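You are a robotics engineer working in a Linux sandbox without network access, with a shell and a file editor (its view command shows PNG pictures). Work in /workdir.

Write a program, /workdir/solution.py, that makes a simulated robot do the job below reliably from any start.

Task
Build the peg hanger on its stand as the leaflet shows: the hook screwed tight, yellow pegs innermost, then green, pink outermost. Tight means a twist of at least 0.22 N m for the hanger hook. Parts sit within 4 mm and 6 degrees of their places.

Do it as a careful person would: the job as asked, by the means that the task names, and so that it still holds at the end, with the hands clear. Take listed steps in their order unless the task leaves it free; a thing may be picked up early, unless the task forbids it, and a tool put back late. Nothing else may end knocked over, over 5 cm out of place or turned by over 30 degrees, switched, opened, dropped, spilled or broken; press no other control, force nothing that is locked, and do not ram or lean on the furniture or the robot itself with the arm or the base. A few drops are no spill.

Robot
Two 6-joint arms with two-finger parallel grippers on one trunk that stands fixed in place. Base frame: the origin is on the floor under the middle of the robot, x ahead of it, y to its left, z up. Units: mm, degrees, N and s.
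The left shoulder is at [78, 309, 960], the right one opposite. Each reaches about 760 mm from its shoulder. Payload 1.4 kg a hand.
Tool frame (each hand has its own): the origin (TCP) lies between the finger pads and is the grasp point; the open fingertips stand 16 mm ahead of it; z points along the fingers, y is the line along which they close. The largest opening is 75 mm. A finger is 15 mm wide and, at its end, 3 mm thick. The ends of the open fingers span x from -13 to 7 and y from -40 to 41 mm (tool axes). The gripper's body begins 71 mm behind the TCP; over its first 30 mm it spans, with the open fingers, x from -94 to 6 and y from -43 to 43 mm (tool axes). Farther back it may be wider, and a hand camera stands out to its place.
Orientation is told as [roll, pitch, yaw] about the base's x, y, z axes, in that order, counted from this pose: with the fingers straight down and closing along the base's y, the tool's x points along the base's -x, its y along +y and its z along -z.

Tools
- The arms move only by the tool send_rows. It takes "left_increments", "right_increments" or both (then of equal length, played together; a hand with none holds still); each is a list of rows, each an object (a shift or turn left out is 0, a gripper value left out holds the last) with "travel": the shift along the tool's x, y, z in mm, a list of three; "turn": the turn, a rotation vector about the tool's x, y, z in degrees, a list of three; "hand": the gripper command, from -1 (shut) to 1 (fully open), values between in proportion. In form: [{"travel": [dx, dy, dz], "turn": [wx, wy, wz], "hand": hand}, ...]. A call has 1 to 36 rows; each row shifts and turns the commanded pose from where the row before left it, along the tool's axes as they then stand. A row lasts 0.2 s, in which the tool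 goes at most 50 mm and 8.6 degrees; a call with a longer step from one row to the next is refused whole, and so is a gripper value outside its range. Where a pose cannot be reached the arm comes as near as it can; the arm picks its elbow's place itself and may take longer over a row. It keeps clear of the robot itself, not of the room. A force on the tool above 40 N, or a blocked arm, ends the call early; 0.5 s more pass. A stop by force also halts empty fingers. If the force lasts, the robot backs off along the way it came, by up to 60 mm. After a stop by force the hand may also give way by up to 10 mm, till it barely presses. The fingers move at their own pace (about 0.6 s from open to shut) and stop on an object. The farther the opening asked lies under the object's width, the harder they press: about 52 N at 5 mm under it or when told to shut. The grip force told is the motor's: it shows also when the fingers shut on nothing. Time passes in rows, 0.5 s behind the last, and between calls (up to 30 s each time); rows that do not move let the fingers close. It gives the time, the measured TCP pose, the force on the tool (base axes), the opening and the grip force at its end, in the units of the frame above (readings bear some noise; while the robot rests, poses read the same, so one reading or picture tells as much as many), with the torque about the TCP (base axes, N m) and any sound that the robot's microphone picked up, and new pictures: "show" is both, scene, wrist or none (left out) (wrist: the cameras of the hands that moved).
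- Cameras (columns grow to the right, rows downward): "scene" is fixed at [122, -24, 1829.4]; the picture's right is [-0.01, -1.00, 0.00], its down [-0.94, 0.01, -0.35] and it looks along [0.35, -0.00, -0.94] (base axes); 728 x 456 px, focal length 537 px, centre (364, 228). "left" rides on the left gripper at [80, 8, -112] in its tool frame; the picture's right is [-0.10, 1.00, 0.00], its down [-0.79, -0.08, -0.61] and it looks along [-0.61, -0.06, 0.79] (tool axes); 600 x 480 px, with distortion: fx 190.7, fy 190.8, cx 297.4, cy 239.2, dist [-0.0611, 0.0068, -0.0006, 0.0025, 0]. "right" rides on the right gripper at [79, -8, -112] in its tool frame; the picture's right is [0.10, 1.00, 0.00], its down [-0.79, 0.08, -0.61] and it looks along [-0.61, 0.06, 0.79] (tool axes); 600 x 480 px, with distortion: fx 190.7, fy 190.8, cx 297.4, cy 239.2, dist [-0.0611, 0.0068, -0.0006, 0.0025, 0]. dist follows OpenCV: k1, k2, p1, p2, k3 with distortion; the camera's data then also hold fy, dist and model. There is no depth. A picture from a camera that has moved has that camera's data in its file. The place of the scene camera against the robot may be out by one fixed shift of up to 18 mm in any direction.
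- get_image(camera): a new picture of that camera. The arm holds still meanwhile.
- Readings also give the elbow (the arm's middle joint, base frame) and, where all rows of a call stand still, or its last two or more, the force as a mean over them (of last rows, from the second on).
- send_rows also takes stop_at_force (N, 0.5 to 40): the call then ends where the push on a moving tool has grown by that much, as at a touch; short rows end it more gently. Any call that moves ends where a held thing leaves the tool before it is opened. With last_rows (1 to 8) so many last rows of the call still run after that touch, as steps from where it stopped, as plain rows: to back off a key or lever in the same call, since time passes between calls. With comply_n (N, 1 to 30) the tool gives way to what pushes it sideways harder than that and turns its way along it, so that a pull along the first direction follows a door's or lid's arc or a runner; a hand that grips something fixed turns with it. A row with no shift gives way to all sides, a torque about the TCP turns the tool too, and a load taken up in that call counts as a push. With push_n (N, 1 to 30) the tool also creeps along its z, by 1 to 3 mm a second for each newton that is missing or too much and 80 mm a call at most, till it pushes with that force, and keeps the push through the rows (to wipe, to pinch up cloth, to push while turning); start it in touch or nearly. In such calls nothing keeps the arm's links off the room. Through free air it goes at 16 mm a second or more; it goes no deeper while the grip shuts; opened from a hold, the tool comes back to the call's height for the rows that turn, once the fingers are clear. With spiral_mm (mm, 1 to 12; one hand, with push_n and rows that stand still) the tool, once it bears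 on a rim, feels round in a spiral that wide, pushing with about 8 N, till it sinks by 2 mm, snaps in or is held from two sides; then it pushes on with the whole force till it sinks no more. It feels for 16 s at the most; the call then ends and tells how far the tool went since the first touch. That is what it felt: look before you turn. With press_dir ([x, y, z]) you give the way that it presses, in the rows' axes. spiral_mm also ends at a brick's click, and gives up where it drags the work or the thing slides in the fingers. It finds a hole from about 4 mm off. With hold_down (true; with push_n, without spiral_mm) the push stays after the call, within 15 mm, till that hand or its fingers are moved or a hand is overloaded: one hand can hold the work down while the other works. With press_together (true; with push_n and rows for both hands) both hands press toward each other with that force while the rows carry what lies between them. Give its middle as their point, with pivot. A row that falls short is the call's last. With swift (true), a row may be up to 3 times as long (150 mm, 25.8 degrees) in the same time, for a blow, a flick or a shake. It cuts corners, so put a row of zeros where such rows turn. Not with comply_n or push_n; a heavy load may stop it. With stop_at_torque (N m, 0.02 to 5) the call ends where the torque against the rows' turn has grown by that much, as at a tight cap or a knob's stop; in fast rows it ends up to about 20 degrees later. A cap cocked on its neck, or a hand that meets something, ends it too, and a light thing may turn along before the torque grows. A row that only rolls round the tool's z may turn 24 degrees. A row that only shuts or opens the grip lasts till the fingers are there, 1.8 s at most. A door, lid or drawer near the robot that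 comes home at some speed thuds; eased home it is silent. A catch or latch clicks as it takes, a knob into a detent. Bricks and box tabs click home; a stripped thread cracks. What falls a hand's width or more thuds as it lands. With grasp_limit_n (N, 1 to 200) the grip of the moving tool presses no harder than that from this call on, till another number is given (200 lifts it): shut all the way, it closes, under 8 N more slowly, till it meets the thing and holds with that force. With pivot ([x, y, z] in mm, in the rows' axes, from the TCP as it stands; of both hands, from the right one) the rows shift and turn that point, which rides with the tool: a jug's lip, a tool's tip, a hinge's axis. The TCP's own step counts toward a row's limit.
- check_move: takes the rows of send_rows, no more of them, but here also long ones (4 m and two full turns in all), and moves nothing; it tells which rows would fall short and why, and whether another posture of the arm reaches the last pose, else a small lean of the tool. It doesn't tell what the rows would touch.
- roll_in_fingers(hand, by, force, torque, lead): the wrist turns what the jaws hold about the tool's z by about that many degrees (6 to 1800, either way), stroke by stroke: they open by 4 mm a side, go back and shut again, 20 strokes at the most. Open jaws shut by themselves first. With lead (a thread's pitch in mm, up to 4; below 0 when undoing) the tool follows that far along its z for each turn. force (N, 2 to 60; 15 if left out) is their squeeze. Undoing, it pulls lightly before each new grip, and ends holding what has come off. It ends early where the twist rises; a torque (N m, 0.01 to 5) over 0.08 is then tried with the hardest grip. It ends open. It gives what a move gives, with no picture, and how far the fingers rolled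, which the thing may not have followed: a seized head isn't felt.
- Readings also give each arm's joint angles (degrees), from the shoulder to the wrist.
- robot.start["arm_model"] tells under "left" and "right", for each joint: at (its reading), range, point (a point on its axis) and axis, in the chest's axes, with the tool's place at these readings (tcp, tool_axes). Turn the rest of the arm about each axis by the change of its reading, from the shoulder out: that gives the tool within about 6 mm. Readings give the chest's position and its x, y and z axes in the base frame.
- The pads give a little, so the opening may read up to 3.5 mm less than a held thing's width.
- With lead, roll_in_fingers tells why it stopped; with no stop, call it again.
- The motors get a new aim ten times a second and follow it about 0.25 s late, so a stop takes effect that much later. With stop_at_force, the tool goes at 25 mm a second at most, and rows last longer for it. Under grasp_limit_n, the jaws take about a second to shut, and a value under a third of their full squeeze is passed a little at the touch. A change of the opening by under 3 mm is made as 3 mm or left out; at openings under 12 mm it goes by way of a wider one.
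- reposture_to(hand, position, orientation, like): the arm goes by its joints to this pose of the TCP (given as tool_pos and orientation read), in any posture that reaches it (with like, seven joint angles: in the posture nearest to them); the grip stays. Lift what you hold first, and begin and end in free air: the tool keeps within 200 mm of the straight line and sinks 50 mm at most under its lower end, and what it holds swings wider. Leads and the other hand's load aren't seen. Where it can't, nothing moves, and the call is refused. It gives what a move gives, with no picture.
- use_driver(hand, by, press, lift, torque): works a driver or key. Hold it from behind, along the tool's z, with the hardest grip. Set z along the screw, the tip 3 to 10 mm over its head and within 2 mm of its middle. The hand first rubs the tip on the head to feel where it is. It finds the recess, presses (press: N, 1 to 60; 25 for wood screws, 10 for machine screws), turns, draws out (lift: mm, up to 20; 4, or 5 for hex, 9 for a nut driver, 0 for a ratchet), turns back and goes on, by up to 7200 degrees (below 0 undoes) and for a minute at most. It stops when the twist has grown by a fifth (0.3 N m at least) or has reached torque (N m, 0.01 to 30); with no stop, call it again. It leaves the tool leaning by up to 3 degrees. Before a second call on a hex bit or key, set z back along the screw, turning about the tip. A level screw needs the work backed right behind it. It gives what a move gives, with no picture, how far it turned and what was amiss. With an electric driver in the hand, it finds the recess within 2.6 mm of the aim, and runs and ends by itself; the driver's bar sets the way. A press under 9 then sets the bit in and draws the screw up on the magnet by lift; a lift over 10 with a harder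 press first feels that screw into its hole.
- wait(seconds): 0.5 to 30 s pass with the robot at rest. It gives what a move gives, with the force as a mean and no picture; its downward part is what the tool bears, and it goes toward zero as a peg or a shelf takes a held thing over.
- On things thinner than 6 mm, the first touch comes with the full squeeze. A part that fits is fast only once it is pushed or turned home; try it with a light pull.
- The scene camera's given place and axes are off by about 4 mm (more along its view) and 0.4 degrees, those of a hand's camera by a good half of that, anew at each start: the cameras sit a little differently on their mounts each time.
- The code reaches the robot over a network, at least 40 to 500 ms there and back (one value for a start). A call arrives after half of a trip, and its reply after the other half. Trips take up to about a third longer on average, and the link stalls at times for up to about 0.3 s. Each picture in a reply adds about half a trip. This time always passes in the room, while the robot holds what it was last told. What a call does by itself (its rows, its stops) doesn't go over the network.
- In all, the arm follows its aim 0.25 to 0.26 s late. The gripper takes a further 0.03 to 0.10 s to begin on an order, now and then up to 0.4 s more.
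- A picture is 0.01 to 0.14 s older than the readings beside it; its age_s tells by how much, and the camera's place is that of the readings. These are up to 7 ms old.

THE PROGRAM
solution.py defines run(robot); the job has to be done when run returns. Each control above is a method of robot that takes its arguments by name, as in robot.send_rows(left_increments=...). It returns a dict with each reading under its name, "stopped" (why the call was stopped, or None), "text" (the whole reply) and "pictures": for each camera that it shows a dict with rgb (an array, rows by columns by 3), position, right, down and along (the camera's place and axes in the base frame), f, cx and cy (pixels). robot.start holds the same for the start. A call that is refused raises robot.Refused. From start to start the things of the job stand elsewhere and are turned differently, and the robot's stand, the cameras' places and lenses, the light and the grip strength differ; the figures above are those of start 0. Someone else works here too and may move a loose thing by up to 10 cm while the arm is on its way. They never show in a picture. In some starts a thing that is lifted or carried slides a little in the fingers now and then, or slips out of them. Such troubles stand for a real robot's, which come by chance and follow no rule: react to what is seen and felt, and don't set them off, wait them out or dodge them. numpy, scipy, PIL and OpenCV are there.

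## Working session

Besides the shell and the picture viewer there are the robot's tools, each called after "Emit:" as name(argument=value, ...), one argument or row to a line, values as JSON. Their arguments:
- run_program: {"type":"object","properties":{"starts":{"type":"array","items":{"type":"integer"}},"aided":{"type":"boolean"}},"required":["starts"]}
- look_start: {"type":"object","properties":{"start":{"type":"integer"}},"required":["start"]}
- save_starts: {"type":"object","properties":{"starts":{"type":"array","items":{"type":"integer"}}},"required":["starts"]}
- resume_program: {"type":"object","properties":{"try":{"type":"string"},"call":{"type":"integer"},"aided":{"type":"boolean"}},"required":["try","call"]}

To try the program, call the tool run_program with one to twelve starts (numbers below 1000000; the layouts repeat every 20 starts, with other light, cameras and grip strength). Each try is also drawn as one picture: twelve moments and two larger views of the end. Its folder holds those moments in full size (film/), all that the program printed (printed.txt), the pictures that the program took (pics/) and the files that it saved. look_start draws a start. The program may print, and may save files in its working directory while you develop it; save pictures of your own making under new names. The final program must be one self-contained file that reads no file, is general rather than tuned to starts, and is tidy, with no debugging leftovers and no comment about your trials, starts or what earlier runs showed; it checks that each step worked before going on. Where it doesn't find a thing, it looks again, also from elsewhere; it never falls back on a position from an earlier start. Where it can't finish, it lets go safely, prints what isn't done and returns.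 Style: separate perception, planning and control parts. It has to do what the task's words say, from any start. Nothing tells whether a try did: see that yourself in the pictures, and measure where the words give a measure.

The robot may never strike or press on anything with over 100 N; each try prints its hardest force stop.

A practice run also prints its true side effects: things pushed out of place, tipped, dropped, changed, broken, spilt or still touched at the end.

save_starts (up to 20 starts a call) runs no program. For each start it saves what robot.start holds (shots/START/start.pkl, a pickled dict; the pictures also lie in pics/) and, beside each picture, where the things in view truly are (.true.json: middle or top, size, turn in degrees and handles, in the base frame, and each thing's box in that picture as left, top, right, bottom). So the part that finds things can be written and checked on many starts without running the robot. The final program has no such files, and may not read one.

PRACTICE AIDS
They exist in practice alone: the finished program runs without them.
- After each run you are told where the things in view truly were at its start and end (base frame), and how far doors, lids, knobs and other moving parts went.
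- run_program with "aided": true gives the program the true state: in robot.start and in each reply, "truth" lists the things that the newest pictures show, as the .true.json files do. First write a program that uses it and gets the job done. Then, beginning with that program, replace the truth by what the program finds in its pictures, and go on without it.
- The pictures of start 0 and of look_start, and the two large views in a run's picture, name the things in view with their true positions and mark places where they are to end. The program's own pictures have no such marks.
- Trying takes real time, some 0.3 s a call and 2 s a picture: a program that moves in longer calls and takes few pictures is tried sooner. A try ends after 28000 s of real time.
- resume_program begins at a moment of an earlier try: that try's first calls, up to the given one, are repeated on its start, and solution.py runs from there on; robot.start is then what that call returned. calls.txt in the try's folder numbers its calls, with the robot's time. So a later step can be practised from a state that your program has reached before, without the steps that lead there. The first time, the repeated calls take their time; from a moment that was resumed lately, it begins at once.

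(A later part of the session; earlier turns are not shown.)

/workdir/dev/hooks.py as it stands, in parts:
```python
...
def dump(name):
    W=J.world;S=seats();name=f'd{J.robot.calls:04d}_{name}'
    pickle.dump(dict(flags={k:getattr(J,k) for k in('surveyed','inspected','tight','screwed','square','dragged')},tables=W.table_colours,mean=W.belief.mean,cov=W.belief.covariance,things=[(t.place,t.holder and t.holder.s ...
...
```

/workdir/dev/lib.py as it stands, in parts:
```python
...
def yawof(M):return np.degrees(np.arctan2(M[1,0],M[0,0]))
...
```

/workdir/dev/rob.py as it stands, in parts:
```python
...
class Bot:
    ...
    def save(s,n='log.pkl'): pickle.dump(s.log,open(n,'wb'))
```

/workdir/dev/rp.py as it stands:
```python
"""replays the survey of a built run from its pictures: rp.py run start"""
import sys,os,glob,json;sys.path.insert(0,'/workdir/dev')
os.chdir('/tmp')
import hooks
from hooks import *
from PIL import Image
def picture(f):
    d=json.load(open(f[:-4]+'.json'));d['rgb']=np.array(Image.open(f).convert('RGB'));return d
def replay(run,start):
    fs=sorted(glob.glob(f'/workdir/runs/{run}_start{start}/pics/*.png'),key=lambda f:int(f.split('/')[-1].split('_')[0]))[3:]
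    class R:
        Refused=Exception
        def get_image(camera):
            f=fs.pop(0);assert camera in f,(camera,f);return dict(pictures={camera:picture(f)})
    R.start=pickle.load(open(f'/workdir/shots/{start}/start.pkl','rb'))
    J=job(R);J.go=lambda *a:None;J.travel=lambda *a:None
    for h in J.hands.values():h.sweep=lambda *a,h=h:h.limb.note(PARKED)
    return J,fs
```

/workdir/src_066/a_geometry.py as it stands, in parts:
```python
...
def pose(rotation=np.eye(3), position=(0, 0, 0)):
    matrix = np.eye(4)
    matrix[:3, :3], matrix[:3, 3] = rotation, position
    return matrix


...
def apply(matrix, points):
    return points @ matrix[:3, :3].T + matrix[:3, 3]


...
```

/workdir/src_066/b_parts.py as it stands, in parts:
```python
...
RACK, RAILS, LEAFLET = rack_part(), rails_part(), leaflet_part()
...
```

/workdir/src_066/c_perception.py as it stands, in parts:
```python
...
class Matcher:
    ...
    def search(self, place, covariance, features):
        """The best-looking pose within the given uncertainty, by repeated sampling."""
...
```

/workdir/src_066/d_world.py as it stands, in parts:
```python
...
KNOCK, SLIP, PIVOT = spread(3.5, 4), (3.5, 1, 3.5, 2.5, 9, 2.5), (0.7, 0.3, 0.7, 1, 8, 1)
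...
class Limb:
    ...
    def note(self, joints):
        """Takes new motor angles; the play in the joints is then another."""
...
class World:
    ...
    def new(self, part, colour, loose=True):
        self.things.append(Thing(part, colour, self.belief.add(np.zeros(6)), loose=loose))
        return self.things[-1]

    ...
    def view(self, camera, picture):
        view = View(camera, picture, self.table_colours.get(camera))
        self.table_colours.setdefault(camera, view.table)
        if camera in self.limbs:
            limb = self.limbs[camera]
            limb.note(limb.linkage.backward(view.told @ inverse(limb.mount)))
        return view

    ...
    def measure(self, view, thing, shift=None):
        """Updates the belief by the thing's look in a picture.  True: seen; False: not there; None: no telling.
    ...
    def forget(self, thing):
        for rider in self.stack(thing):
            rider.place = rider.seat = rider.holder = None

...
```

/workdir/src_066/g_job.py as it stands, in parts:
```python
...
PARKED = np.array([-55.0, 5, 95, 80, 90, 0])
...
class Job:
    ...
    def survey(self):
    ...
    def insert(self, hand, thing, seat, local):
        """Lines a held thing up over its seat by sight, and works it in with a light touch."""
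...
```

Emit:
run_program(
  starts=[240,241,242,243,251,252,253,254,255,256,257,258],
)

```text
start 240: the program ran to its end; ended at 2078 s after 777 calls; force stops 0; side effects: none; picture: runs/066_start240/film.png
truly, at the start (base frame, mm): hanger hub middle [551.0, 158.0, 765.0], turned -94.0 degrees; hanger arm middle [414.0, 295.0, 761.0], turned -74.0 degrees; hanger arm middle [462.0, 308.0, 761.0], turned -74.0 degrees; hanger arm middle [510.0, 322.0, 761.0], turned -74.0 degrees; hanger arm middle [558.0, 336.0, 761.0], turned -74.0 degrees; hanging peg middle [510.0, -369.0, 797.0], turned -90.0 degrees; hanging peg middle [460.0, -231.0, 797.0], turned -90.0 degrees; hanging peg middle [460.0, -369.0, 797.0], turned -90.0 degrees; hanging peg middle [560.0, -369.0, 797.0], turned -90.0 degrees; hanging peg middle [460.0, -323.0, 797.0], turned -90.0 degrees; hanging peg middle [510.0, -277.0, 797.0], turned -90.0 degrees; hanging peg middle [560.0, -231.0, 797.0], turned -90.0 degrees; hanging peg middle [510.0, -231.0, 797.0], turned -90.0 degrees; hanging peg middle [560.0, -277.0, 797.0], turned -90.0 degrees; hanging peg middle [560.0, -323.0, 797.0], turned -90.0 degrees; hanging peg middle [460.0, -277.0, 797.0], turned -90.0 degrees
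truly, at the end (base frame, mm): hanger hub middle [534.0, 0.0, 850.0], turned -135.0 degrees; hanger arm middle [597.0, 62.0, 848.0], turned 45.0 degrees; hanger arm middle [596.0, -62.0, 848.0], turned -45.0 degrees; hanger arm middle [472.0, 62.0, 848.0], turned 135.0 degrees; hanger arm middle [472.0, -62.0, 848.0], turned -136.0 degrees; hanging peg middle [582.0, -48.0, 830.0], turned -110.0 degrees; hanging peg middle [583.0, 48.0, 830.0], turned -86.0 degrees; hanging peg middle [486.0, 48.0, 830.0], turned -78.0 degrees; hanging peg middle [486.0, -47.0, 830.0], turned -93.0 degrees; hanging peg middle [458.0, 76.0, 830.0], turned -26.0 degrees; hanging peg middle [457.0, -76.0, 830.0], turned -121.0 degrees; hanging peg middle [611.0, -76.0, 830.0], turned -87.0 degrees; hanging peg middle [611.0, 76.0, 830.0], turned -103.0 degrees; hanging peg middle [429.0, -103.0, 830.0], turned -138.0 degrees; hanging peg middle [639.0, -104.0, 830.0], turned -134.0 degrees; hanging peg middle [640.0, 104.0, 830.0], turned -90.0 degrees

start 241: the program ran to its end; ended at 2170 s after 782 calls; force stops 0; side effects: none; picture: runs/066_start241/film.png
truly, at the start (base frame, mm): hanger hub middle [725.0, 240.0, 765.0], turned -89.0 degrees; hanger arm middle [396.0, 242.0, 761.0], turned -86.0 degrees; hanger arm middle [446.0, 246.0, 761.0], turned -86.0 degrees; hanger arm middle [496.0, 250.0, 761.0], turned -86.0 degrees; hanger arm middle [545.0, 254.0, 761.0], turned -86.0 degrees; hanging peg middle [510.0, -369.0, 797.0], turned -90.0 degrees; hanging peg middle [460.0, -231.0, 797.0], turned -90.0 degrees; hanging peg middle [460.0, -369.0, 797.0], turned -90.0 degrees; hanging peg middle [560.0, -369.0, 797.0], turned -90.0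 degrees; hanging peg middle [460.0, -323.0, 797.0], turned -90.0 degrees; hanging peg middle [510.0, -277.0, 797.0], turned -90.0 degrees; hanging peg middle [560.0, -231.0, 797.0], turned -90.0 degrees; hanging peg middle [510.0, -231.0, 797.0], turned -90.0 degrees; hanging peg middle [560.0, -277.0, 797.0], turned -90.0 degrees; hanging peg middle [560.0, -323.0, 797.0], turned -90.0 degrees; hanging peg middle [460.0, -277.0, 797.0], turned -90.0 degrees
truly, at the end (base frame, mm): hanger hub middle [535.0, 0.0, 850.0], turned -135.0 degrees; hanger arm middle [473.0, -62.0, 848.0], turned -135.0 degrees; hanger arm middle [472.0, 62.0, 848.0], turned 136.0 degrees; hanger arm middle [597.0, 63.0, 848.0], turned 45.0 degrees; hanger arm middle [597.0, -62.0, 848.0], turned -45.0 degrees; hanging peg middle [583.0, -48.0, 830.0], turned -91.0 degrees; hanging peg middle [583.0, 49.0, 830.0], turned -88.0 degrees; hanging peg middle [487.0, -48.0, 830.0], turned -89.0 degrees; hanging peg middle [487.0, 48.0, 830.0], turned -109.0 degrees; hanging peg middle [459.0, -76.0, 830.0], turned -30.0 degrees; hanging peg middle [458.0, 76.0, 830.0], turned -14.0 degrees; hanging peg middle [611.0, -77.0, 830.0], turned -44.0 degrees; hanging peg middle [611.0, 77.0, 830.0], turned -122.0 degrees; hanging peg middle [639.0, -104.0, 830.0], turned -77.0 degrees; hanging peg middle [430.0, -105.0, 830.0], turned -117.0 degrees; hanging peg middle [640.0, 105.0, 830.0], turned -104.0 degrees

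start 242: the program ran to its end; ended at 2278 s after 799 calls; force stops 0; side effects: none; picture: runs/066_start242/film.png
truly, at the start (base frame, mm): hanger hub middle [744.0, 202.0, 765.0], turned -117.0 degrees; hanger arm middle [415.0, 226.0, 761.0], turned -90.0 degrees; hanger arm middle [465.0, 226.0, 761.0], turned -90.0 degrees; hanger arm middle [515.0, 226.0, 761.0], turned -90.0 degrees; hanger arm middle [565.0, 226.0, 761.0], turned -90.0 degrees; hanging peg middle [510.0, -369.0, 797.0], turned -90.0 degrees; hanging peg middle [460.0, -231.0, 797.0], turned -90.0 degrees; hanging peg middle [460.0, -369.0, 797.0], turned -90.0 degrees; hanging peg middle [560.0, -369.0, 797.0], turned -90.0 degrees; hanging peg middle [460.0, -323.0, 797.0], turned -90.0 degrees; hanging peg middle [510.0, -277.0, 797.0], turned -90.0 degrees; hanging peg middle [560.0, -231.0, 797.0], turned -90.0 degrees; hanging peg middle [510.0, -231.0, 797.0], turned -90.0 degrees; hanging peg middle [560.0, -277.0, 797.0], turned -90.0 degrees; hanging peg middle [560.0, -323.0, 797.0], turned -90.0 degrees; hanging peg middle [460.0, -277.0, 797.0], turned -90.0 degrees
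truly, at the end (base frame, mm): hanger hub middle [535.0, 0.0, 850.0], turned -135.0 degrees; hanger arm middle [598.0, 61.0, 848.0], turned 44.0 degrees; hanger arm middle [473.0, -62.0, 848.0], turned -135.0 degrees; hanger arm middle [598.0, -62.0, 848.0], turned -44.0 degrees; hanger arm middle [473.0, 62.0, 848.0], turned 135.0 degrees; hanging peg middle [583.0, -47.0, 830.0], turned -75.0 degrees; hanging peg middle [583.0, 48.0, 830.0], turned -91.0 degrees; hanging peg middle [486.0, -48.0, 830.0], turned -91.0 degrees; hanging peg middle [487.0, 48.0, 830.0], turned -56.0 degrees; hanging peg middle [458.0, -77.0, 830.0], turned -61.0 degrees; hanging peg middle [459.0, 77.0, 830.0], turned 15.0 degrees; hanging peg middle [612.0, -75.0, 830.0], turned -45.0 degrees; hanging peg middle [612.0, 75.0, 830.0], turned -122.0 degrees; hanging peg middle [429.0, 104.0, 830.0], turned -74.0 degrees; hanging peg middle [641.0, -104.0, 830.0], turned -88.0 degrees; hanging peg middle [641.0, 104.0, 830.0], turned -90.0 degrees

start 243: the program ran to its end; ended at 880 s after 239 calls; force stops 0; side effects: none; picture: runs/066_start243/film.png
truly, at the start (base frame, mm): hanger hub middle [666.0, 200.0, 765.0], turned -71.0 degrees; hanger arm middle [395.0, 251.0, 761.0], turned -81.0 degrees; hanger arm middle [444.0, 259.0, 761.0], turned -81.0 degrees; hanger arm middle [494.0, 266.0, 761.0], turned -81.0 degrees; hanger arm middle [543.0, 274.0, 761.0], turned -81.0 degrees; hanging peg middle [510.0, -369.0, 797.0], turned -90.0 degrees; hanging peg middle [460.0, -231.0, 797.0], turned -90.0 degrees; hanging peg middle [460.0, -369.0, 797.0], turned -90.0 degrees; hanging peg middle [560.0, -369.0, 797.0], turned -90.0 degrees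; hanging peg middle [460.0, -323.0, 797.0], turned -90.0 degrees; hanging peg middle [510.0, -277.0, 797.0], turned -90.0 degrees; hanging peg middle [560.0, -231.0, 797.0], turned -90.0 degrees; hanging peg middle [510.0, -231.0, 797.0], turned -90.0 degrees; hanging peg middle [560.0, -277.0, 797.0], turned -90.0 degrees; hanging peg middle [560.0, -323.0, 797.0], turned -90.0 degrees; hanging peg middle [460.0, -277.0, 797.0], turned -90.0 degrees
truly, at the end (base frame, mm): hanger hub middle [758.0, 164.0, 765.0], turned -68.0 degrees; hanger arm middle [395.0, 251.0, 761.0], turned -81.0 degrees; hanger arm middle [444.0, 259.0, 761.0], turned -81.0 degrees; hanger arm middle [494.0, 266.0, 761.0], turned -81.0 degrees; hanger arm middle [543.0, 274.0, 761.0], turned -81.0 degrees; hanging peg middle [510.0, -369.0, 797.0], turned -90.0 degrees; hanging peg middle [460.0, -231.0, 797.0], turned -90.0 degrees; hanging peg middle [460.0, -369.0, 797.0], turned -90.0 degrees; hanging peg middle [560.0, -369.0, 797.0], turned -90.0 degrees; hanging peg middle [460.0, -323.0, 797.0], turned -90.0 degrees; hanging peg middle [510.0, -277.0, 797.0], turned -90.0 degrees; hanging peg middle [560.0, -231.0, 797.0], turned -90.0 degrees; hanging peg middle [510.0, -231.0, 797.0], turned -90.0 degrees; hanging peg middle [560.0, -277.0, 797.0], turned -90.0 degrees; hanging peg middle [560.0, -323.0, 797.0], turned -90.0 degrees; hanging peg middle [460.0, -277.0, 797.0], turned -90.0 degrees
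Cannot put the hub on the stand: no way to bring the white hub to its place.
Not done: put the hub on the stand
Not done: put the arms into the hub
Not done: check the arms
Not done: put the hook on the hub
Not done: screw the hook tight
Not done: hang the yellow pegs
Not done: hang the green pegs
Not done: hang the pink pegs
Not done: check the hanger
Not done: set the hanger square

start 251: the program ran to its end; ended at 2166 s after 818 calls; force stops 0; side effects: none; picture: runs/066_start251/film.png
truly, at the start (base frame, mm): hanger hub middle [596.0, 220.0, 765.0], turned -91.0 degrees; hanger arm middle [361.0, 341.0, 761.0], turned -93.0 degrees; hanger arm middle [411.0, 339.0, 761.0], turned -93.0 degrees; hanger arm middle [461.0, 337.0, 761.0], turned -93.0 degrees; hanger arm middle [511.0, 334.0, 761.0], turned -93.0 degrees; hanging peg middle [510.0, -369.0, 797.0], turned -90.0 degrees; hanging peg middle [460.0, -231.0, 797.0], turned -90.0 degrees; hanging peg middle [460.0, -369.0, 797.0], turned -90.0 degrees; hanging peg middle [560.0, -369.0, 797.0], turned -90.0 degrees; hanging peg middle [460.0, -323.0, 797.0], turned -90.0 degrees; hanging peg middle [510.0, -277.0, 797.0], turned -90.0 degrees; hanging peg middle [560.0, -231.0, 797.0], turned -90.0 degrees; hanging peg middle [510.0, -231.0, 797.0], turned -90.0 degrees; hanging peg middle [560.0, -277.0, 797.0], turned -90.0 degrees; hanging peg middle [560.0, -323.0, 797.0], turned -90.0 degrees; hanging peg middle [460.0, -277.0, 797.0], turned -90.0 degrees
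truly, at the end (base frame, mm): hanger hub middle [535.0, 0.0, 850.0], turned -135.0 degrees; hanger arm middle [473.0, -62.0, 848.0], turned -135.0 degrees; hanger arm middle [472.0, 62.0, 848.0], turned 135.0 degrees; hanger arm middle [597.0, 62.0, 848.0], turned 45.0 degrees; hanger arm middle [597.0, -62.0, 848.0], turned -45.0 degrees; hanging peg middle [583.0, -49.0, 830.0], turned -78.0 degrees; hanging peg middle [584.0, 48.0, 830.0], turned -92.0 degrees; hanging peg middle [486.0, 48.0, 830.0], turned -79.0 degrees; hanging peg middle [486.0, -48.0, 830.0], turned -126.0 degrees; hanging peg middle [458.0, 77.0, 830.0], turned -87.0 degrees; hanging peg middle [612.0, -77.0, 830.0], turned -25.0 degrees; hanging peg middle [458.0, -76.0, 830.0], turned -73.0 degrees; hanging peg middle [612.0, 77.0, 830.0], turned -103.0 degrees; hanging peg middle [430.0, -104.0, 830.0], turned -137.0 degrees; hanging peg middle [639.0, -105.0, 830.0], turned -89.0 degrees; hanging peg middle [640.0, 105.0, 830.0], turned -91.0 degrees

start 252: the program ran to its end; ended at 2088 s after 805 calls; force stops 0; side effects: none; picture: runs/066_start252/film.png
truly, at the start (base frame, mm): hanger hub middle [653.0, 266.0, 765.0], turned -107.0 degrees; hanger arm middle [397.0, 194.0, 761.0], turned -88.0 degrees; hanger arm middle [447.0, 196.0, 761.0], turned -88.0 degrees; hanger arm middle [497.0, 198.0, 761.0], turned -88.0 degrees; hanger arm middle [547.0, 200.0, 761.0], turned -88.0 degrees; hanging peg middle [510.0, -369.0, 797.0], turned -90.0 degrees; hanging peg middle [460.0, -231.0, 797.0], turned -90.0 degrees; hanging peg middle [460.0, -369.0, 797.0], turned -90.0 degrees; hanging peg middle [560.0, -369.0, 797.0], turned -90.0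 degrees; hanging peg middle [460.0, -323.0, 797.0], turned -90.0 degrees; hanging peg middle [510.0, -277.0, 797.0], turned -90.0 degrees; hanging peg middle [560.0, -231.0, 797.0], turned -90.0 degrees; hanging peg middle [510.0, -231.0, 797.0], turned -90.0 degrees; hanging peg middle [560.0, -277.0, 797.0], turned -90.0 degrees; hanging peg middle [560.0, -323.0, 797.0], turned -90.0 degrees; hanging peg middle [460.0, -277.0, 797.0], turned -90.0 degrees
truly, at the end (base frame, mm): hanger hub middle [535.0, 0.0, 850.0], turned -135.0 degrees; hanger arm middle [472.0, -62.0, 848.0], turned -135.0 degrees; hanger arm middle [597.0, 62.0, 848.0], turned 45.0 degrees; hanger arm middle [598.0, -61.0, 848.0], turned -44.0 degrees; hanger arm middle [472.0, 62.0, 848.0], turned 135.0 degrees; hanging peg middle [486.0, 48.0, 830.0], turned -108.0 degrees; hanging peg middle [583.0, 48.0, 830.0], turned -102.0 degrees; hanging peg middle [487.0, -48.0, 830.0], turned -75.0 degrees; hanging peg middle [584.0, -47.0, 830.0], turned -107.0 degrees; hanging peg middle [612.0, -75.0, 830.0], turned -17.0 degrees; hanging peg middle [458.0, -77.0, 830.0], turned 33.0 degrees; hanging peg middle [457.0, 76.0, 830.0], turned -105.0 degrees; hanging peg middle [611.0, 77.0, 830.0], turned -120.0 degrees; hanging peg middle [642.0, -102.0, 830.0], turned -140.0 degrees; hanging peg middle [430.0, -105.0, 830.0], turned -150.0 degrees; hanging peg middle [639.0, 106.0, 830.0], turned -105.0 degrees

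start 253: the program ran to its end; ended at 2155 s after 755 calls; force stops 0; side effects: none; picture: runs/066_start253/film.png
truly, at the start (base frame, mm): hanger hub middle [691.0, 239.0, 765.0], turned -93.0 degrees; hanger arm middle [400.0, 203.0, 761.0], turned -74.0 degrees; hanger arm middle [448.0, 217.0, 761.0], turned -74.0 degrees; hanger arm middle [496.0, 231.0, 761.0], turned -74.0 degrees; hanger arm middle [544.0, 245.0, 761.0], turned -74.0 degrees; hanging peg middle [510.0, -369.0, 797.0], turned -90.0 degrees; hanging peg middle [460.0, -231.0, 797.0], turned -90.0 degrees; hanging peg middle [460.0, -369.0, 797.0], turned -90.0 degrees; hanging peg middle [560.0, -369.0, 797.0], turned -90.0 degrees; hanging peg middle [460.0, -323.0, 797.0], turned -90.0 degrees; hanging peg middle [510.0, -277.0, 797.0], turned -90.0 degrees; hanging peg middle [560.0, -231.0, 797.0], turned -90.0 degrees; hanging peg middle [510.0, -231.0, 797.0], turned -90.0 degrees; hanging peg middle [560.0, -277.0, 797.0], turned -90.0 degrees; hanging peg middle [560.0, -323.0, 797.0], turned -90.0 degrees; hanging peg middle [460.0, -277.0, 797.0], turned -90.0 degrees
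truly, at the end (base frame, mm): hanger hub middle [535.0, 0.0, 850.0], turned -134.0 degrees; hanger arm middle [597.0, 62.0, 848.0], turned 45.0 degrees; hanger arm middle [597.0, -62.0, 848.0], turned -45.0 degrees; hanger arm middle [474.0, -63.0, 848.0], turned -134.0 degrees; hanger arm middle [471.0, 60.0, 848.0], turned 136.0 degrees; hanging peg middle [583.0, -47.0, 830.0], turned -89.0 degrees; hanging peg middle [582.0, 49.0, 830.0], turned -82.0 degrees; hanging peg middle [485.0, 47.0, 830.0], turned -118.0 degrees; hanging peg middle [488.0, -49.0, 830.0], turned -60.0 degrees; hanging peg middle [456.0, 74.0, 830.0], turned -78.0 degrees; hanging peg middle [611.0, -76.0, 830.0], turned -58.0 degrees; hanging peg middle [460.0, -78.0, 830.0], turned -75.0 degrees; hanging peg middle [611.0, 76.0, 830.0], turned -105.0 degrees; hanging peg middle [432.0, -107.0, 830.0], turned -75.0 degrees; hanging peg middle [427.0, 102.0, 830.0], turned -118.0 degrees; hanging peg middle [639.0, 106.0, 830.0], turned -90.0 degrees

start 254: the program ran to its end; ended at 2085 s after 786 calls; force stops 0; side effects: none; picture: runs/066_start254/film.png
truly, at the start (base frame, mm): hanger hub middle [695.0, 260.0, 765.0], turned -82.0 degrees; hanger arm middle [384.0, 160.0, 761.0], turned -67.0 degrees; hanger arm middle [430.0, 180.0, 761.0], turned -67.0 degrees; hanger arm middle [477.0, 199.0, 761.0], turned -67.0 degrees; hanger arm middle [523.0, 218.0, 761.0], turned -67.0 degrees; hanging peg middle [510.0, -369.0, 797.0], turned -90.0 degrees; hanging peg middle [460.0, -231.0, 797.0], turned -90.0 degrees; hanging peg middle [460.0, -369.0, 797.0], turned -90.0 degrees; hanging peg middle [560.0, -369.0, 797.0], turned -90.0 degrees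; hanging peg middle [460.0, -323.0, 797.0], turned -90.0 degrees; hanging peg middle [510.0, -277.0, 797.0], turned -90.0 degrees; hanging peg middle [560.0, -231.0, 797.0], turned -90.0 degrees; hanging peg middle [510.0, -231.0, 797.0], turned -90.0 degrees; hanging peg middle [560.0, -277.0, 797.0], turned -90.0 degrees; hanging peg middle [560.0, -323.0, 797.0], turned -90.0 degrees; hanging peg middle [460.0, -277.0, 797.0], turned -90.0 degrees
truly, at the end (base frame, mm): hanger hub middle [535.0, 0.0, 850.0], turned -134.0 degrees; hanger arm middle [597.0, 62.0, 848.0], turned 45.0 degrees; hanger arm middle [473.0, -63.0, 848.0], turned -135.0 degrees; hanger arm middle [598.0, -62.0, 848.0], turned -45.0 degrees; hanger arm middle [472.0, 61.0, 848.0], turned 136.0 degrees; hanging peg middle [584.0, -48.0, 830.0], turned -76.0 degrees; hanging peg middle [584.0, 48.0, 830.0], turned -87.0 degrees; hanging peg middle [488.0, -49.0, 830.0], turned -90.0 degrees; hanging peg middle [486.0, 48.0, 830.0], turned -104.0 degrees; hanging peg middle [459.0, -76.0, 830.0], turned -73.0 degrees; hanging peg middle [458.0, 75.0, 830.0], turned -11.0 degrees; hanging peg middle [612.0, -76.0, 830.0], turned -42.0 degrees; hanging peg middle [612.0, 76.0, 830.0], turned -101.0 degrees; hanging peg middle [428.0, 102.0, 830.0], turned -73.0 degrees; hanging peg middle [640.0, -105.0, 830.0], turned -109.0 degrees; hanging peg middle [639.0, 105.0, 830.0], turned -105.0 degrees

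start 255: the program ran to its end; ended at 2369 s after 918 calls; force stops 0; side effects: none; picture: runs/066_start255/film.png
truly, at the start (base frame, mm): hanger hub middle [660.0, 101.0, 765.0], turned -94.0 degrees; hanger arm middle [416.0, 307.0, 761.0], turned -103.0 degrees; hanger arm middle [465.0, 295.0, 761.0], turned -103.0 degrees; hanger arm middle [514.0, 284.0, 761.0], turned -103.0 degrees; hanger arm middle [562.0, 273.0, 761.0], turned -103.0 degrees; hanging peg middle [510.0, -369.0, 797.0], turned -90.0 degrees; hanging peg middle [460.0, -231.0, 797.0], turned -90.0 degrees; hanging peg middle [460.0, -369.0, 797.0], turned -90.0 degrees; hanging peg middle [560.0, -369.0, 797.0], turned -90.0 degrees; hanging peg middle [460.0, -323.0, 797.0], turned -90.0 degrees; hanging peg middle [510.0, -277.0, 797.0], turned -90.0 degrees; hanging peg middle [560.0, -231.0, 797.0], turned -90.0 degrees; hanging peg middle [510.0, -231.0, 797.0], turned -90.0 degrees; hanging peg middle [560.0, -277.0, 797.0], turned -90.0 degrees; hanging peg middle [560.0, -323.0, 797.0], turned -90.0 degrees; hanging peg middle [460.0, -277.0, 797.0], turned -90.0 degrees
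truly, at the end (base frame, mm): hanger hub middle [535.0, 0.0, 850.0], turned -135.0 degrees; hanger arm middle [598.0, 62.0, 848.0], turned 45.0 degrees; hanger arm middle [472.0, -61.0, 848.0], turned -136.0 degrees; hanger arm middle [596.0, -63.0, 848.0], turned -46.0 degrees; hanger arm middle [473.0, 62.0, 848.0], turned 135.0 degrees; hanging peg middle [487.0, 48.0, 830.0], turned -106.0 degrees; hanging peg middle [584.0, 48.0, 830.0], turned -105.0 degrees; hanging peg middle [486.0, -47.0, 830.0], turned -92.0 degrees; hanging peg middle [582.0, -49.0, 830.0], turned -90.0 degrees; hanging peg middle [458.0, -75.0, 830.0], turned -85.0 degrees; hanging peg middle [459.0, 76.0, 830.0], turned -13.0 degrees; hanging peg middle [610.0, -78.0, 830.0], turned -102.0 degrees; hanging peg middle [613.0, 76.0, 830.0], turned -123.0 degrees; hanging peg middle [431.0, 104.0, 830.0], turned -59.0 degrees; hanging peg middle [639.0, -107.0, 830.0], turned -106.0 degrees; hanging peg middle [642.0, 103.0, 830.0], turned -106.0 degrees

start 256: the program ran to its end; ended at 2355 s after 838 calls; force stops 0; side effects: none; picture: runs/066_start256/film.png
truly, at the start (base frame, mm): hanger hub middle [549.0, 135.0, 765.0], turned -90.0 degrees; hanger arm middle [404.0, 348.0, 761.0], turned -110.0 degrees; hanger arm middle [451.0, 331.0, 761.0], turned -110.0 degrees; hanger arm middle [499.0, 315.0, 761.0], turned -110.0 degrees; hanger arm middle [546.0, 298.0, 761.0], turned -110.0 degrees; hanging peg middle [510.0, -369.0, 797.0], turned -90.0 degrees; hanging peg middle [460.0, -231.0, 797.0], turned -90.0 degrees; hanging peg middle [460.0, -369.0, 797.0], turned -90.0 degrees; hanging peg middle [560.0, -369.0, 797.0], turned -90.0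 degrees; hanging peg middle [460.0, -323.0, 797.0], turned -90.0 degrees; hanging peg middle [510.0, -277.0, 797.0], turned -90.0 degrees; hanging peg middle [560.0, -231.0, 797.0], turned -90.0 degrees; hanging peg middle [510.0, -231.0, 797.0], turned -90.0 degrees; hanging peg middle [560.0, -277.0, 797.0], turned -90.0 degrees; hanging peg middle [560.0, -323.0, 797.0], turned -90.0 degrees; hanging peg middle [460.0, -277.0, 797.0], turned -90.0 degrees
truly, at the end (base frame, mm): hanger hub middle [535.0, 0.0, 850.0], turned -135.0 degrees; hanger arm middle [597.0, -62.0, 848.0], turned -45.0 degrees; hanger arm middle [472.0, 62.0, 848.0], turned 135.0 degrees; hanger arm middle [598.0, 62.0, 848.0], turned 45.0 degrees; hanger arm middle [473.0, -62.0, 848.0], turned -135.0 degrees; hanging peg middle [583.0, -48.0, 830.0], turned -99.0 degrees; hanging peg middle [584.0, 49.0, 830.0], turned -90.0 degrees; hanging peg middle [487.0, 49.0, 830.0], turned -77.0 degrees; hanging peg middle [487.0, -47.0, 830.0], turned -96.0 degrees; hanging peg middle [458.0, 76.0, 830.0], turned -61.0 degrees; hanging peg middle [459.0, -76.0, 830.0], turned -72.0 degrees; hanging peg middle [611.0, -77.0, 830.0], turned -93.0 degrees; hanging peg middle [612.0, 76.0, 830.0], turned -121.0 degrees; hanging peg middle [430.0, 104.0, 830.0], turned -76.0 degrees; hanging peg middle [639.0, -105.0, 830.0], turned -136.0 degrees; hanging peg middle [641.0, 105.0, 830.0], turned -88.0 degrees

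start 257: the program ran to its end; ended at 2043 s after 757 calls; force stops 0; side effects: none; picture: runs/066_start257/film.png
truly, at the start (base frame, mm): hanger hub middle [782.0, 181.0, 765.0], turned -89.0 degrees; hanger arm middle [372.0, 231.0, 761.0], turned -111.0 degrees; hanger arm middle [418.0, 213.0, 761.0], turned -111.0 degrees; hanger arm middle [465.0, 195.0, 761.0], turned -111.0 degrees; hanger arm middle [512.0, 177.0, 761.0], turned -111.0 degrees; hanging peg middle [510.0, -369.0, 797.0], turned -90.0 degrees; hanging peg middle [460.0, -231.0, 797.0], turned -90.0 degrees; hanging peg middle [460.0, -369.0, 797.0], turned -90.0 degrees; hanging peg middle [560.0, -369.0, 797.0], turned -90.0 degrees; hanging peg middle [460.0, -323.0, 797.0], turned -90.0 degrees; hanging peg middle [510.0, -277.0, 797.0], turned -90.0 degrees; hanging peg middle [560.0, -231.0, 797.0], turned -90.0 degrees; hanging peg middle [510.0, -231.0, 797.0], turned -90.0 degrees; hanging peg middle [560.0, -277.0, 797.0], turned -90.0 degrees; hanging peg middle [560.0, -323.0, 797.0], turned -90.0 degrees; hanging peg middle [460.0, -277.0, 797.0], turned -90.0 degrees
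truly, at the end (base frame, mm): hanger hub middle [535.0, 0.0, 850.0], turned -135.0 degrees; hanger arm middle [473.0, 63.0, 848.0], turned 135.0 degrees; hanger arm middle [598.0, 62.0, 848.0], turned 45.0 degrees; hanger arm middle [472.0, -61.0, 848.0], turned -135.0 degrees; hanger arm middle [596.0, -63.0, 848.0], turned -46.0 degrees; hanging peg middle [583.0, -49.0, 830.0], turned -76.0 degrees; hanging peg middle [583.0, 48.0, 830.0], turned -90.0 degrees; hanging peg middle [487.0, 49.0, 830.0], turned -79.0 degrees; hanging peg middle [487.0, -47.0, 830.0], turned -95.0 degrees; hanging peg middle [610.0, -77.0, 830.0], turned -14.0 degrees; hanging peg middle [459.0, 76.0, 830.0], turned -58.0 degrees; hanging peg middle [458.0, -76.0, 830.0], turned -48.0 degrees; hanging peg middle [612.0, 76.0, 830.0], turned -107.0 degrees; hanging peg middle [429.0, -104.0, 830.0], turned -60.0 degrees; hanging peg middle [638.0, -105.0, 830.0], turned -97.0 degrees; hanging peg middle [641.0, 104.0, 830.0], turned -108.0 degrees

start 258: the program ran to its end; ended at 2529 s after 803 calls; force stops 0; side effects: none; picture: runs/066_start258/film.png
truly, at the start (base frame, mm): hanger hub middle [626.0, 252.0, 765.0], turned -76.0 degrees; hanger arm middle [393.0, 287.0, 761.0], turned -108.0 degrees; hanger arm middle [440.0, 271.0, 761.0], turned -108.0 degrees; hanger arm middle [488.0, 255.0, 761.0], turned -108.0 degrees; hanger arm middle [535.0, 240.0, 761.0], turned -108.0 degrees; hanging peg middle [510.0, -369.0, 797.0], turned -90.0 degrees; hanging peg middle [460.0, -231.0, 797.0], turned -90.0 degrees; hanging peg middle [460.0, -369.0, 797.0], turned -90.0 degrees; hanging peg middle [560.0, -369.0, 797.0], turned -90.0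 degrees; hanging peg middle [460.0, -323.0, 797.0], turned -90.0 degrees; hanging peg middle [510.0, -277.0, 797.0], turned -90.0 degrees; hanging peg middle [560.0, -231.0, 797.0], turned -90.0 degrees; hanging peg middle [510.0, -231.0, 797.0], turned -90.0 degrees; hanging peg middle [560.0, -277.0, 797.0], turned -90.0 degrees; hanging peg middle [560.0, -323.0, 797.0], turned -90.0 degrees; hanging peg middle [460.0, -277.0, 797.0], turned -90.0 degrees
truly, at the end (base frame, mm): hanger hub middle [535.0, 0.0, 850.0], turned -135.0 degrees; hanger arm middle [597.0, -62.0, 848.0], turned -45.0 degrees; hanger arm middle [473.0, -62.0, 848.0], turned -135.0 degrees; hanger arm middle [597.0, 63.0, 848.0], turned 45.0 degrees; hanger arm middle [473.0, 62.0, 848.0], turned 135.0 degrees; hanging peg middle [583.0, -48.0, 830.0], turned -91.0 degrees; hanging peg middle [584.0, 48.0, 830.0], turned -85.0 degrees; hanging peg middle [487.0, -47.0, 830.0], turned -88.0 degrees; hanging peg middle [487.0, 47.0, 830.0], turned -56.0 degrees; hanging peg middle [459.0, -76.0, 830.0], turned -89.0 degrees; hanging peg middle [612.0, -76.0, 830.0], turned -116.0 degrees; hanging peg middle [458.0, 77.0, 830.0], turned -106.0 degrees; hanging peg middle [611.0, 77.0, 830.0], turned -120.0 degrees; hanging peg middle [429.0, 105.0, 830.0], turned -120.0 degrees; hanging peg middle [640.0, -105.0, 830.0], turned -139.0 degrees; hanging peg middle [639.0, 105.0, 830.0], turned -88.0 degrees
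```

View /workdir/runs/066_start243/film.png

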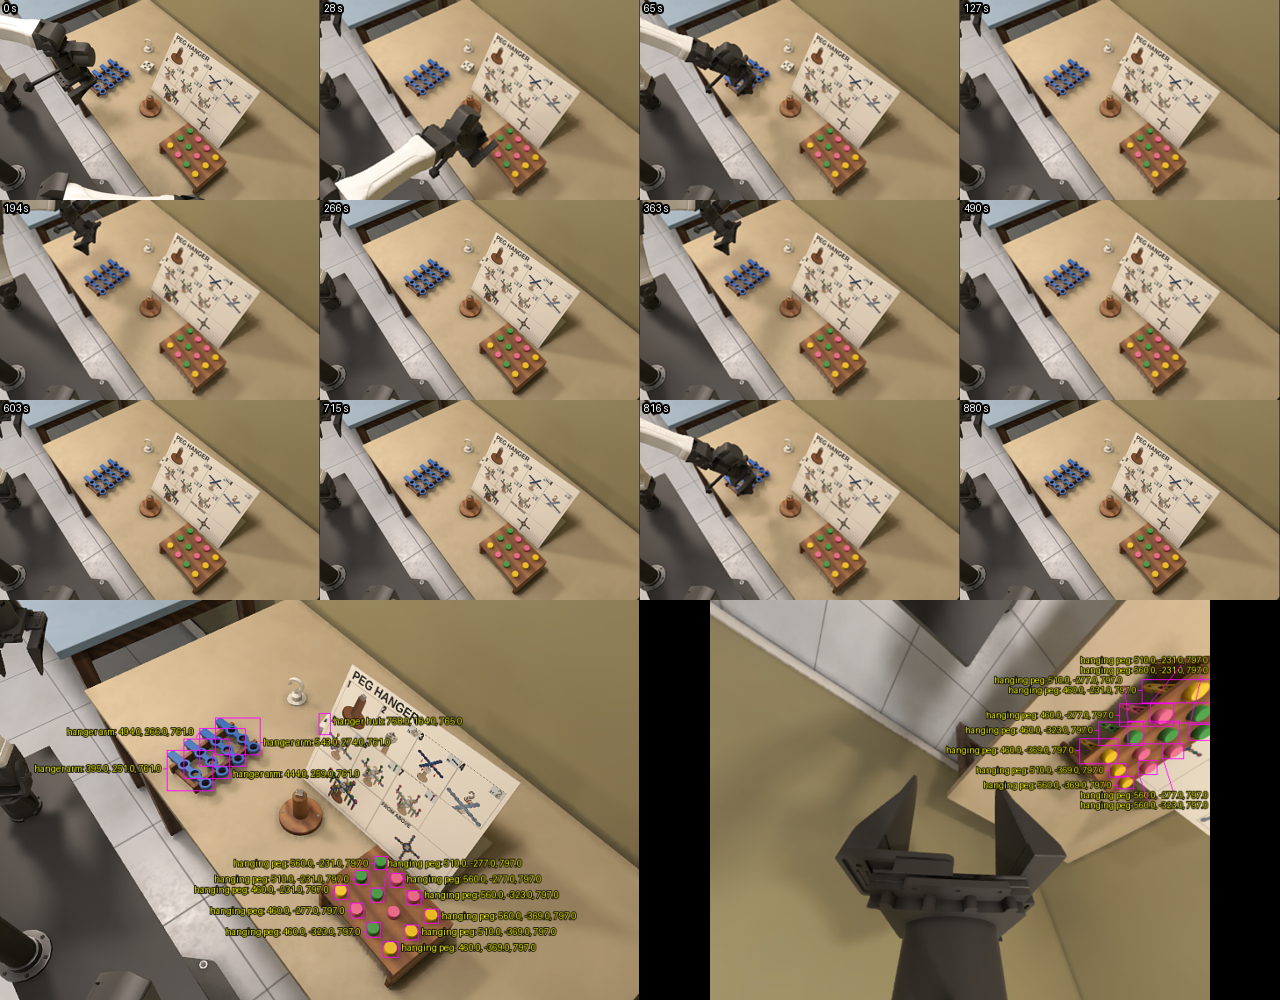

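Emit:
save_starts(
  starts=[243,253],
)

```text
shots/243: start.pkl, pics/000_scene.true.json, pics/000_right.true.json, pics/000_left.true.json
shots/253: start.pkl, pics/000_scene.true.json, pics/000_right.true.json, pics/000_left.true.json
```

```bash
cd /workdir && sed -n 20,50p runs/066_start243/calls.txt | tr '\n' ';'; ls runs/066_start243/pics | grep png | head -24 | tr '\n' ' '; cat dev/reach.py | head -40; cat runs/066_start*/printed.txt | sort | uniq -c
```

```text
20 70.2 s send_rows;21 70.4 s get_image;22 74.6 s send_rows;23 74.8 s get_image;24 81.7 s send_rows;25 82.0 s get_image;26 84.6 s send_rows;27 86.4 s send_rows;28 96.5 s send_rows;29 97.5 s send_rows;30 97.8 s get_image;31 104.8 s send_rows;32 105.1 s get_image;33 111.1 s send_rows;34 111.3 s get_image;35 117.4 s send_rows;36 117.7 s get_image;37 126.8 s send_rows;38 132.3 s send_rows;39 132.6 s get_image;40 138.1 s send_rows;41 138.3 s get_image;42 143.8 s send_rows;43 144.1 s get_image;44 153.7 s send_rows;45 154.0 s get_image;46 161.0 s send_rows;47 161.2 s get_image;48 167.2 s send_rows;49 167.4 s get_image;50 173.5 s send_rows;000_left.png 000_right.png 000_scene.png 001_scene.png 009_scene.png 012_right.png 015_right.png 018_right.png 023_left.png 026_left.png 029_left.png 032_left.png 034_left.png 037_left.png 043_scene.png 046_right.png 049_right.png 052_right.png 056_left.png 059_left.png 061_left.png 064_scene.png 066_right.png 069_right.png import sys,pickle;sys.path.insert(0,'dev')
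from kin import *
st=pickle.load(open('shots/0/start.pkl','rb'))
A={s:Arm(st,s) for s in('left','right')}
def tab(side,p,roll=0):
    print(side,p,'roll',roll)
    for az in range(-150,181,15):
        ok=[t for t in range(0,91,5) if A[side].ik(T(tilted(az,t,roll),p),margin=2)[1]<.5]
        if ok: print('  az',az,ok[0],'-',ok[-1])
tab('left',[525,0,850]);tab('left',[525,0,900]);tab('left',[570,-45,870]);tab('left',[480,-45,870]);tab('right',[630,105,890]);tab('right',[460,-300,835])
      1 Cannot put the hub on the stand: no way to bring the white hub to its place.
      1 Not done: check the arms
      1 Not done: check the hanger
      1 Not done: hang the green pegs
      1 Not done: hang the pink pegs
      1 Not done: hang the yellow pegs
      1 Not done: put the arms into the hub
      1 Not done: put the hook on the hub
      1 Not done: put the hub on the stand
      1 Not done: screw the hook tight
      1 Not done: set the hanger square
```

```bash
cd /workdir && cat > /tmp/t8.py <<'EOF'
import sys;sys.path.insert(0,'/workdir/dev')
from rp import *
J,fs=replay('066',243)
J.survey();W=J.world
print([f.split('/')[-1] for f in fs[:10]])
for t in (J.leaflet,J.hub,J.hook,J.rails):print(t,W.pose(t)[:3,3].round(),round(yawof(W.pose(t))))
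print(apply(W.pose(J.leaflet),LEAFLET.body.corners).round()[::2])
f=fs.pop(0);v=W.view('left',picture(f));print(f,W.measure(v,J.hub,KNOCK))
W.forget(J.hub);J.search(v,fallen=True);print(J.hub.place)
for f in fs[:7]:
    cam=f.split('_')[-1][:-4]
    for k,l in W.limbs.items():
        if k!=cam:l.note(PARKED)
    v=W.view(cam,picture(f))
    r=W.measure(v,J.hub,KNOCK) if J.hub.place is not None else J.search(v,fallen=True)
    print(f.split('/')[-1],r,None if J.hub.place is None else (W.pose(J.hub)[:3,3].round(1),round(yawof(W.pose(J.hub)))))
os.chdir('/workdir/dev');hooks.dump('s243')
EOF
python3 /tmp/t8.py; ls dev/*s243*; python3 - <<'EOF'
from PIL import Image
R='/workdir/runs/066_start243/pics/'
a=Image.open(R+'037_left.png').convert('RGB');b=Image.open(R+'043_scene.png').convert('RGB')
m=Image.new('RGB',(1328,480));m.paste(a,(0,0));m.paste(b,(600,0));m.save('/workdir/v/a.png')
EOF
```

```text
['037_left.png', '043_scene.png', '046_right.png', '049_right.png', '052_right.png', '056_left.png', '059_left.png', '061_left.png', '064_scene.png', '066_right.png']
white leaflet [ 615. -123.  745.] 4
white hub [663. 200. 740.] 19
white hook [750. 310. 740.] -61
wood rails [467. 263. 740.] -81
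[[ 632. -333.  744.]
 [ 601.   87.  744.]
 [ 782. -322. 1002.]
 [ 751.   98. 1001.]]
/workdir/runs/066_start243/pics/037_left.png False
[[  0.93  -0.38   0.   752.48]
 [  0.38   0.93   0.   163.97]
 [  0.     0.     1.   740.  ]
 [  0.     0.     0.     1.  ]]
043_scene.png True (array([755.6, 164.1, 739.9]), 22)
046_right.png None (array([755.6, 164.1, 739.9]), 22)
049_right.png None (array([755.6, 164.1, 739.9]), 22)
052_right.png None (array([755.6, 164.1, 739.9]), 22)
056_left.png True (array([755.5, 163.9, 739.9]), 22)
059_left.png True (array([755.5, 164.1, 739.9]), 22)
061_left.png True (array([755.5, 164.1, 739.9]), 22)
dev/d0010_s243.pkl
```

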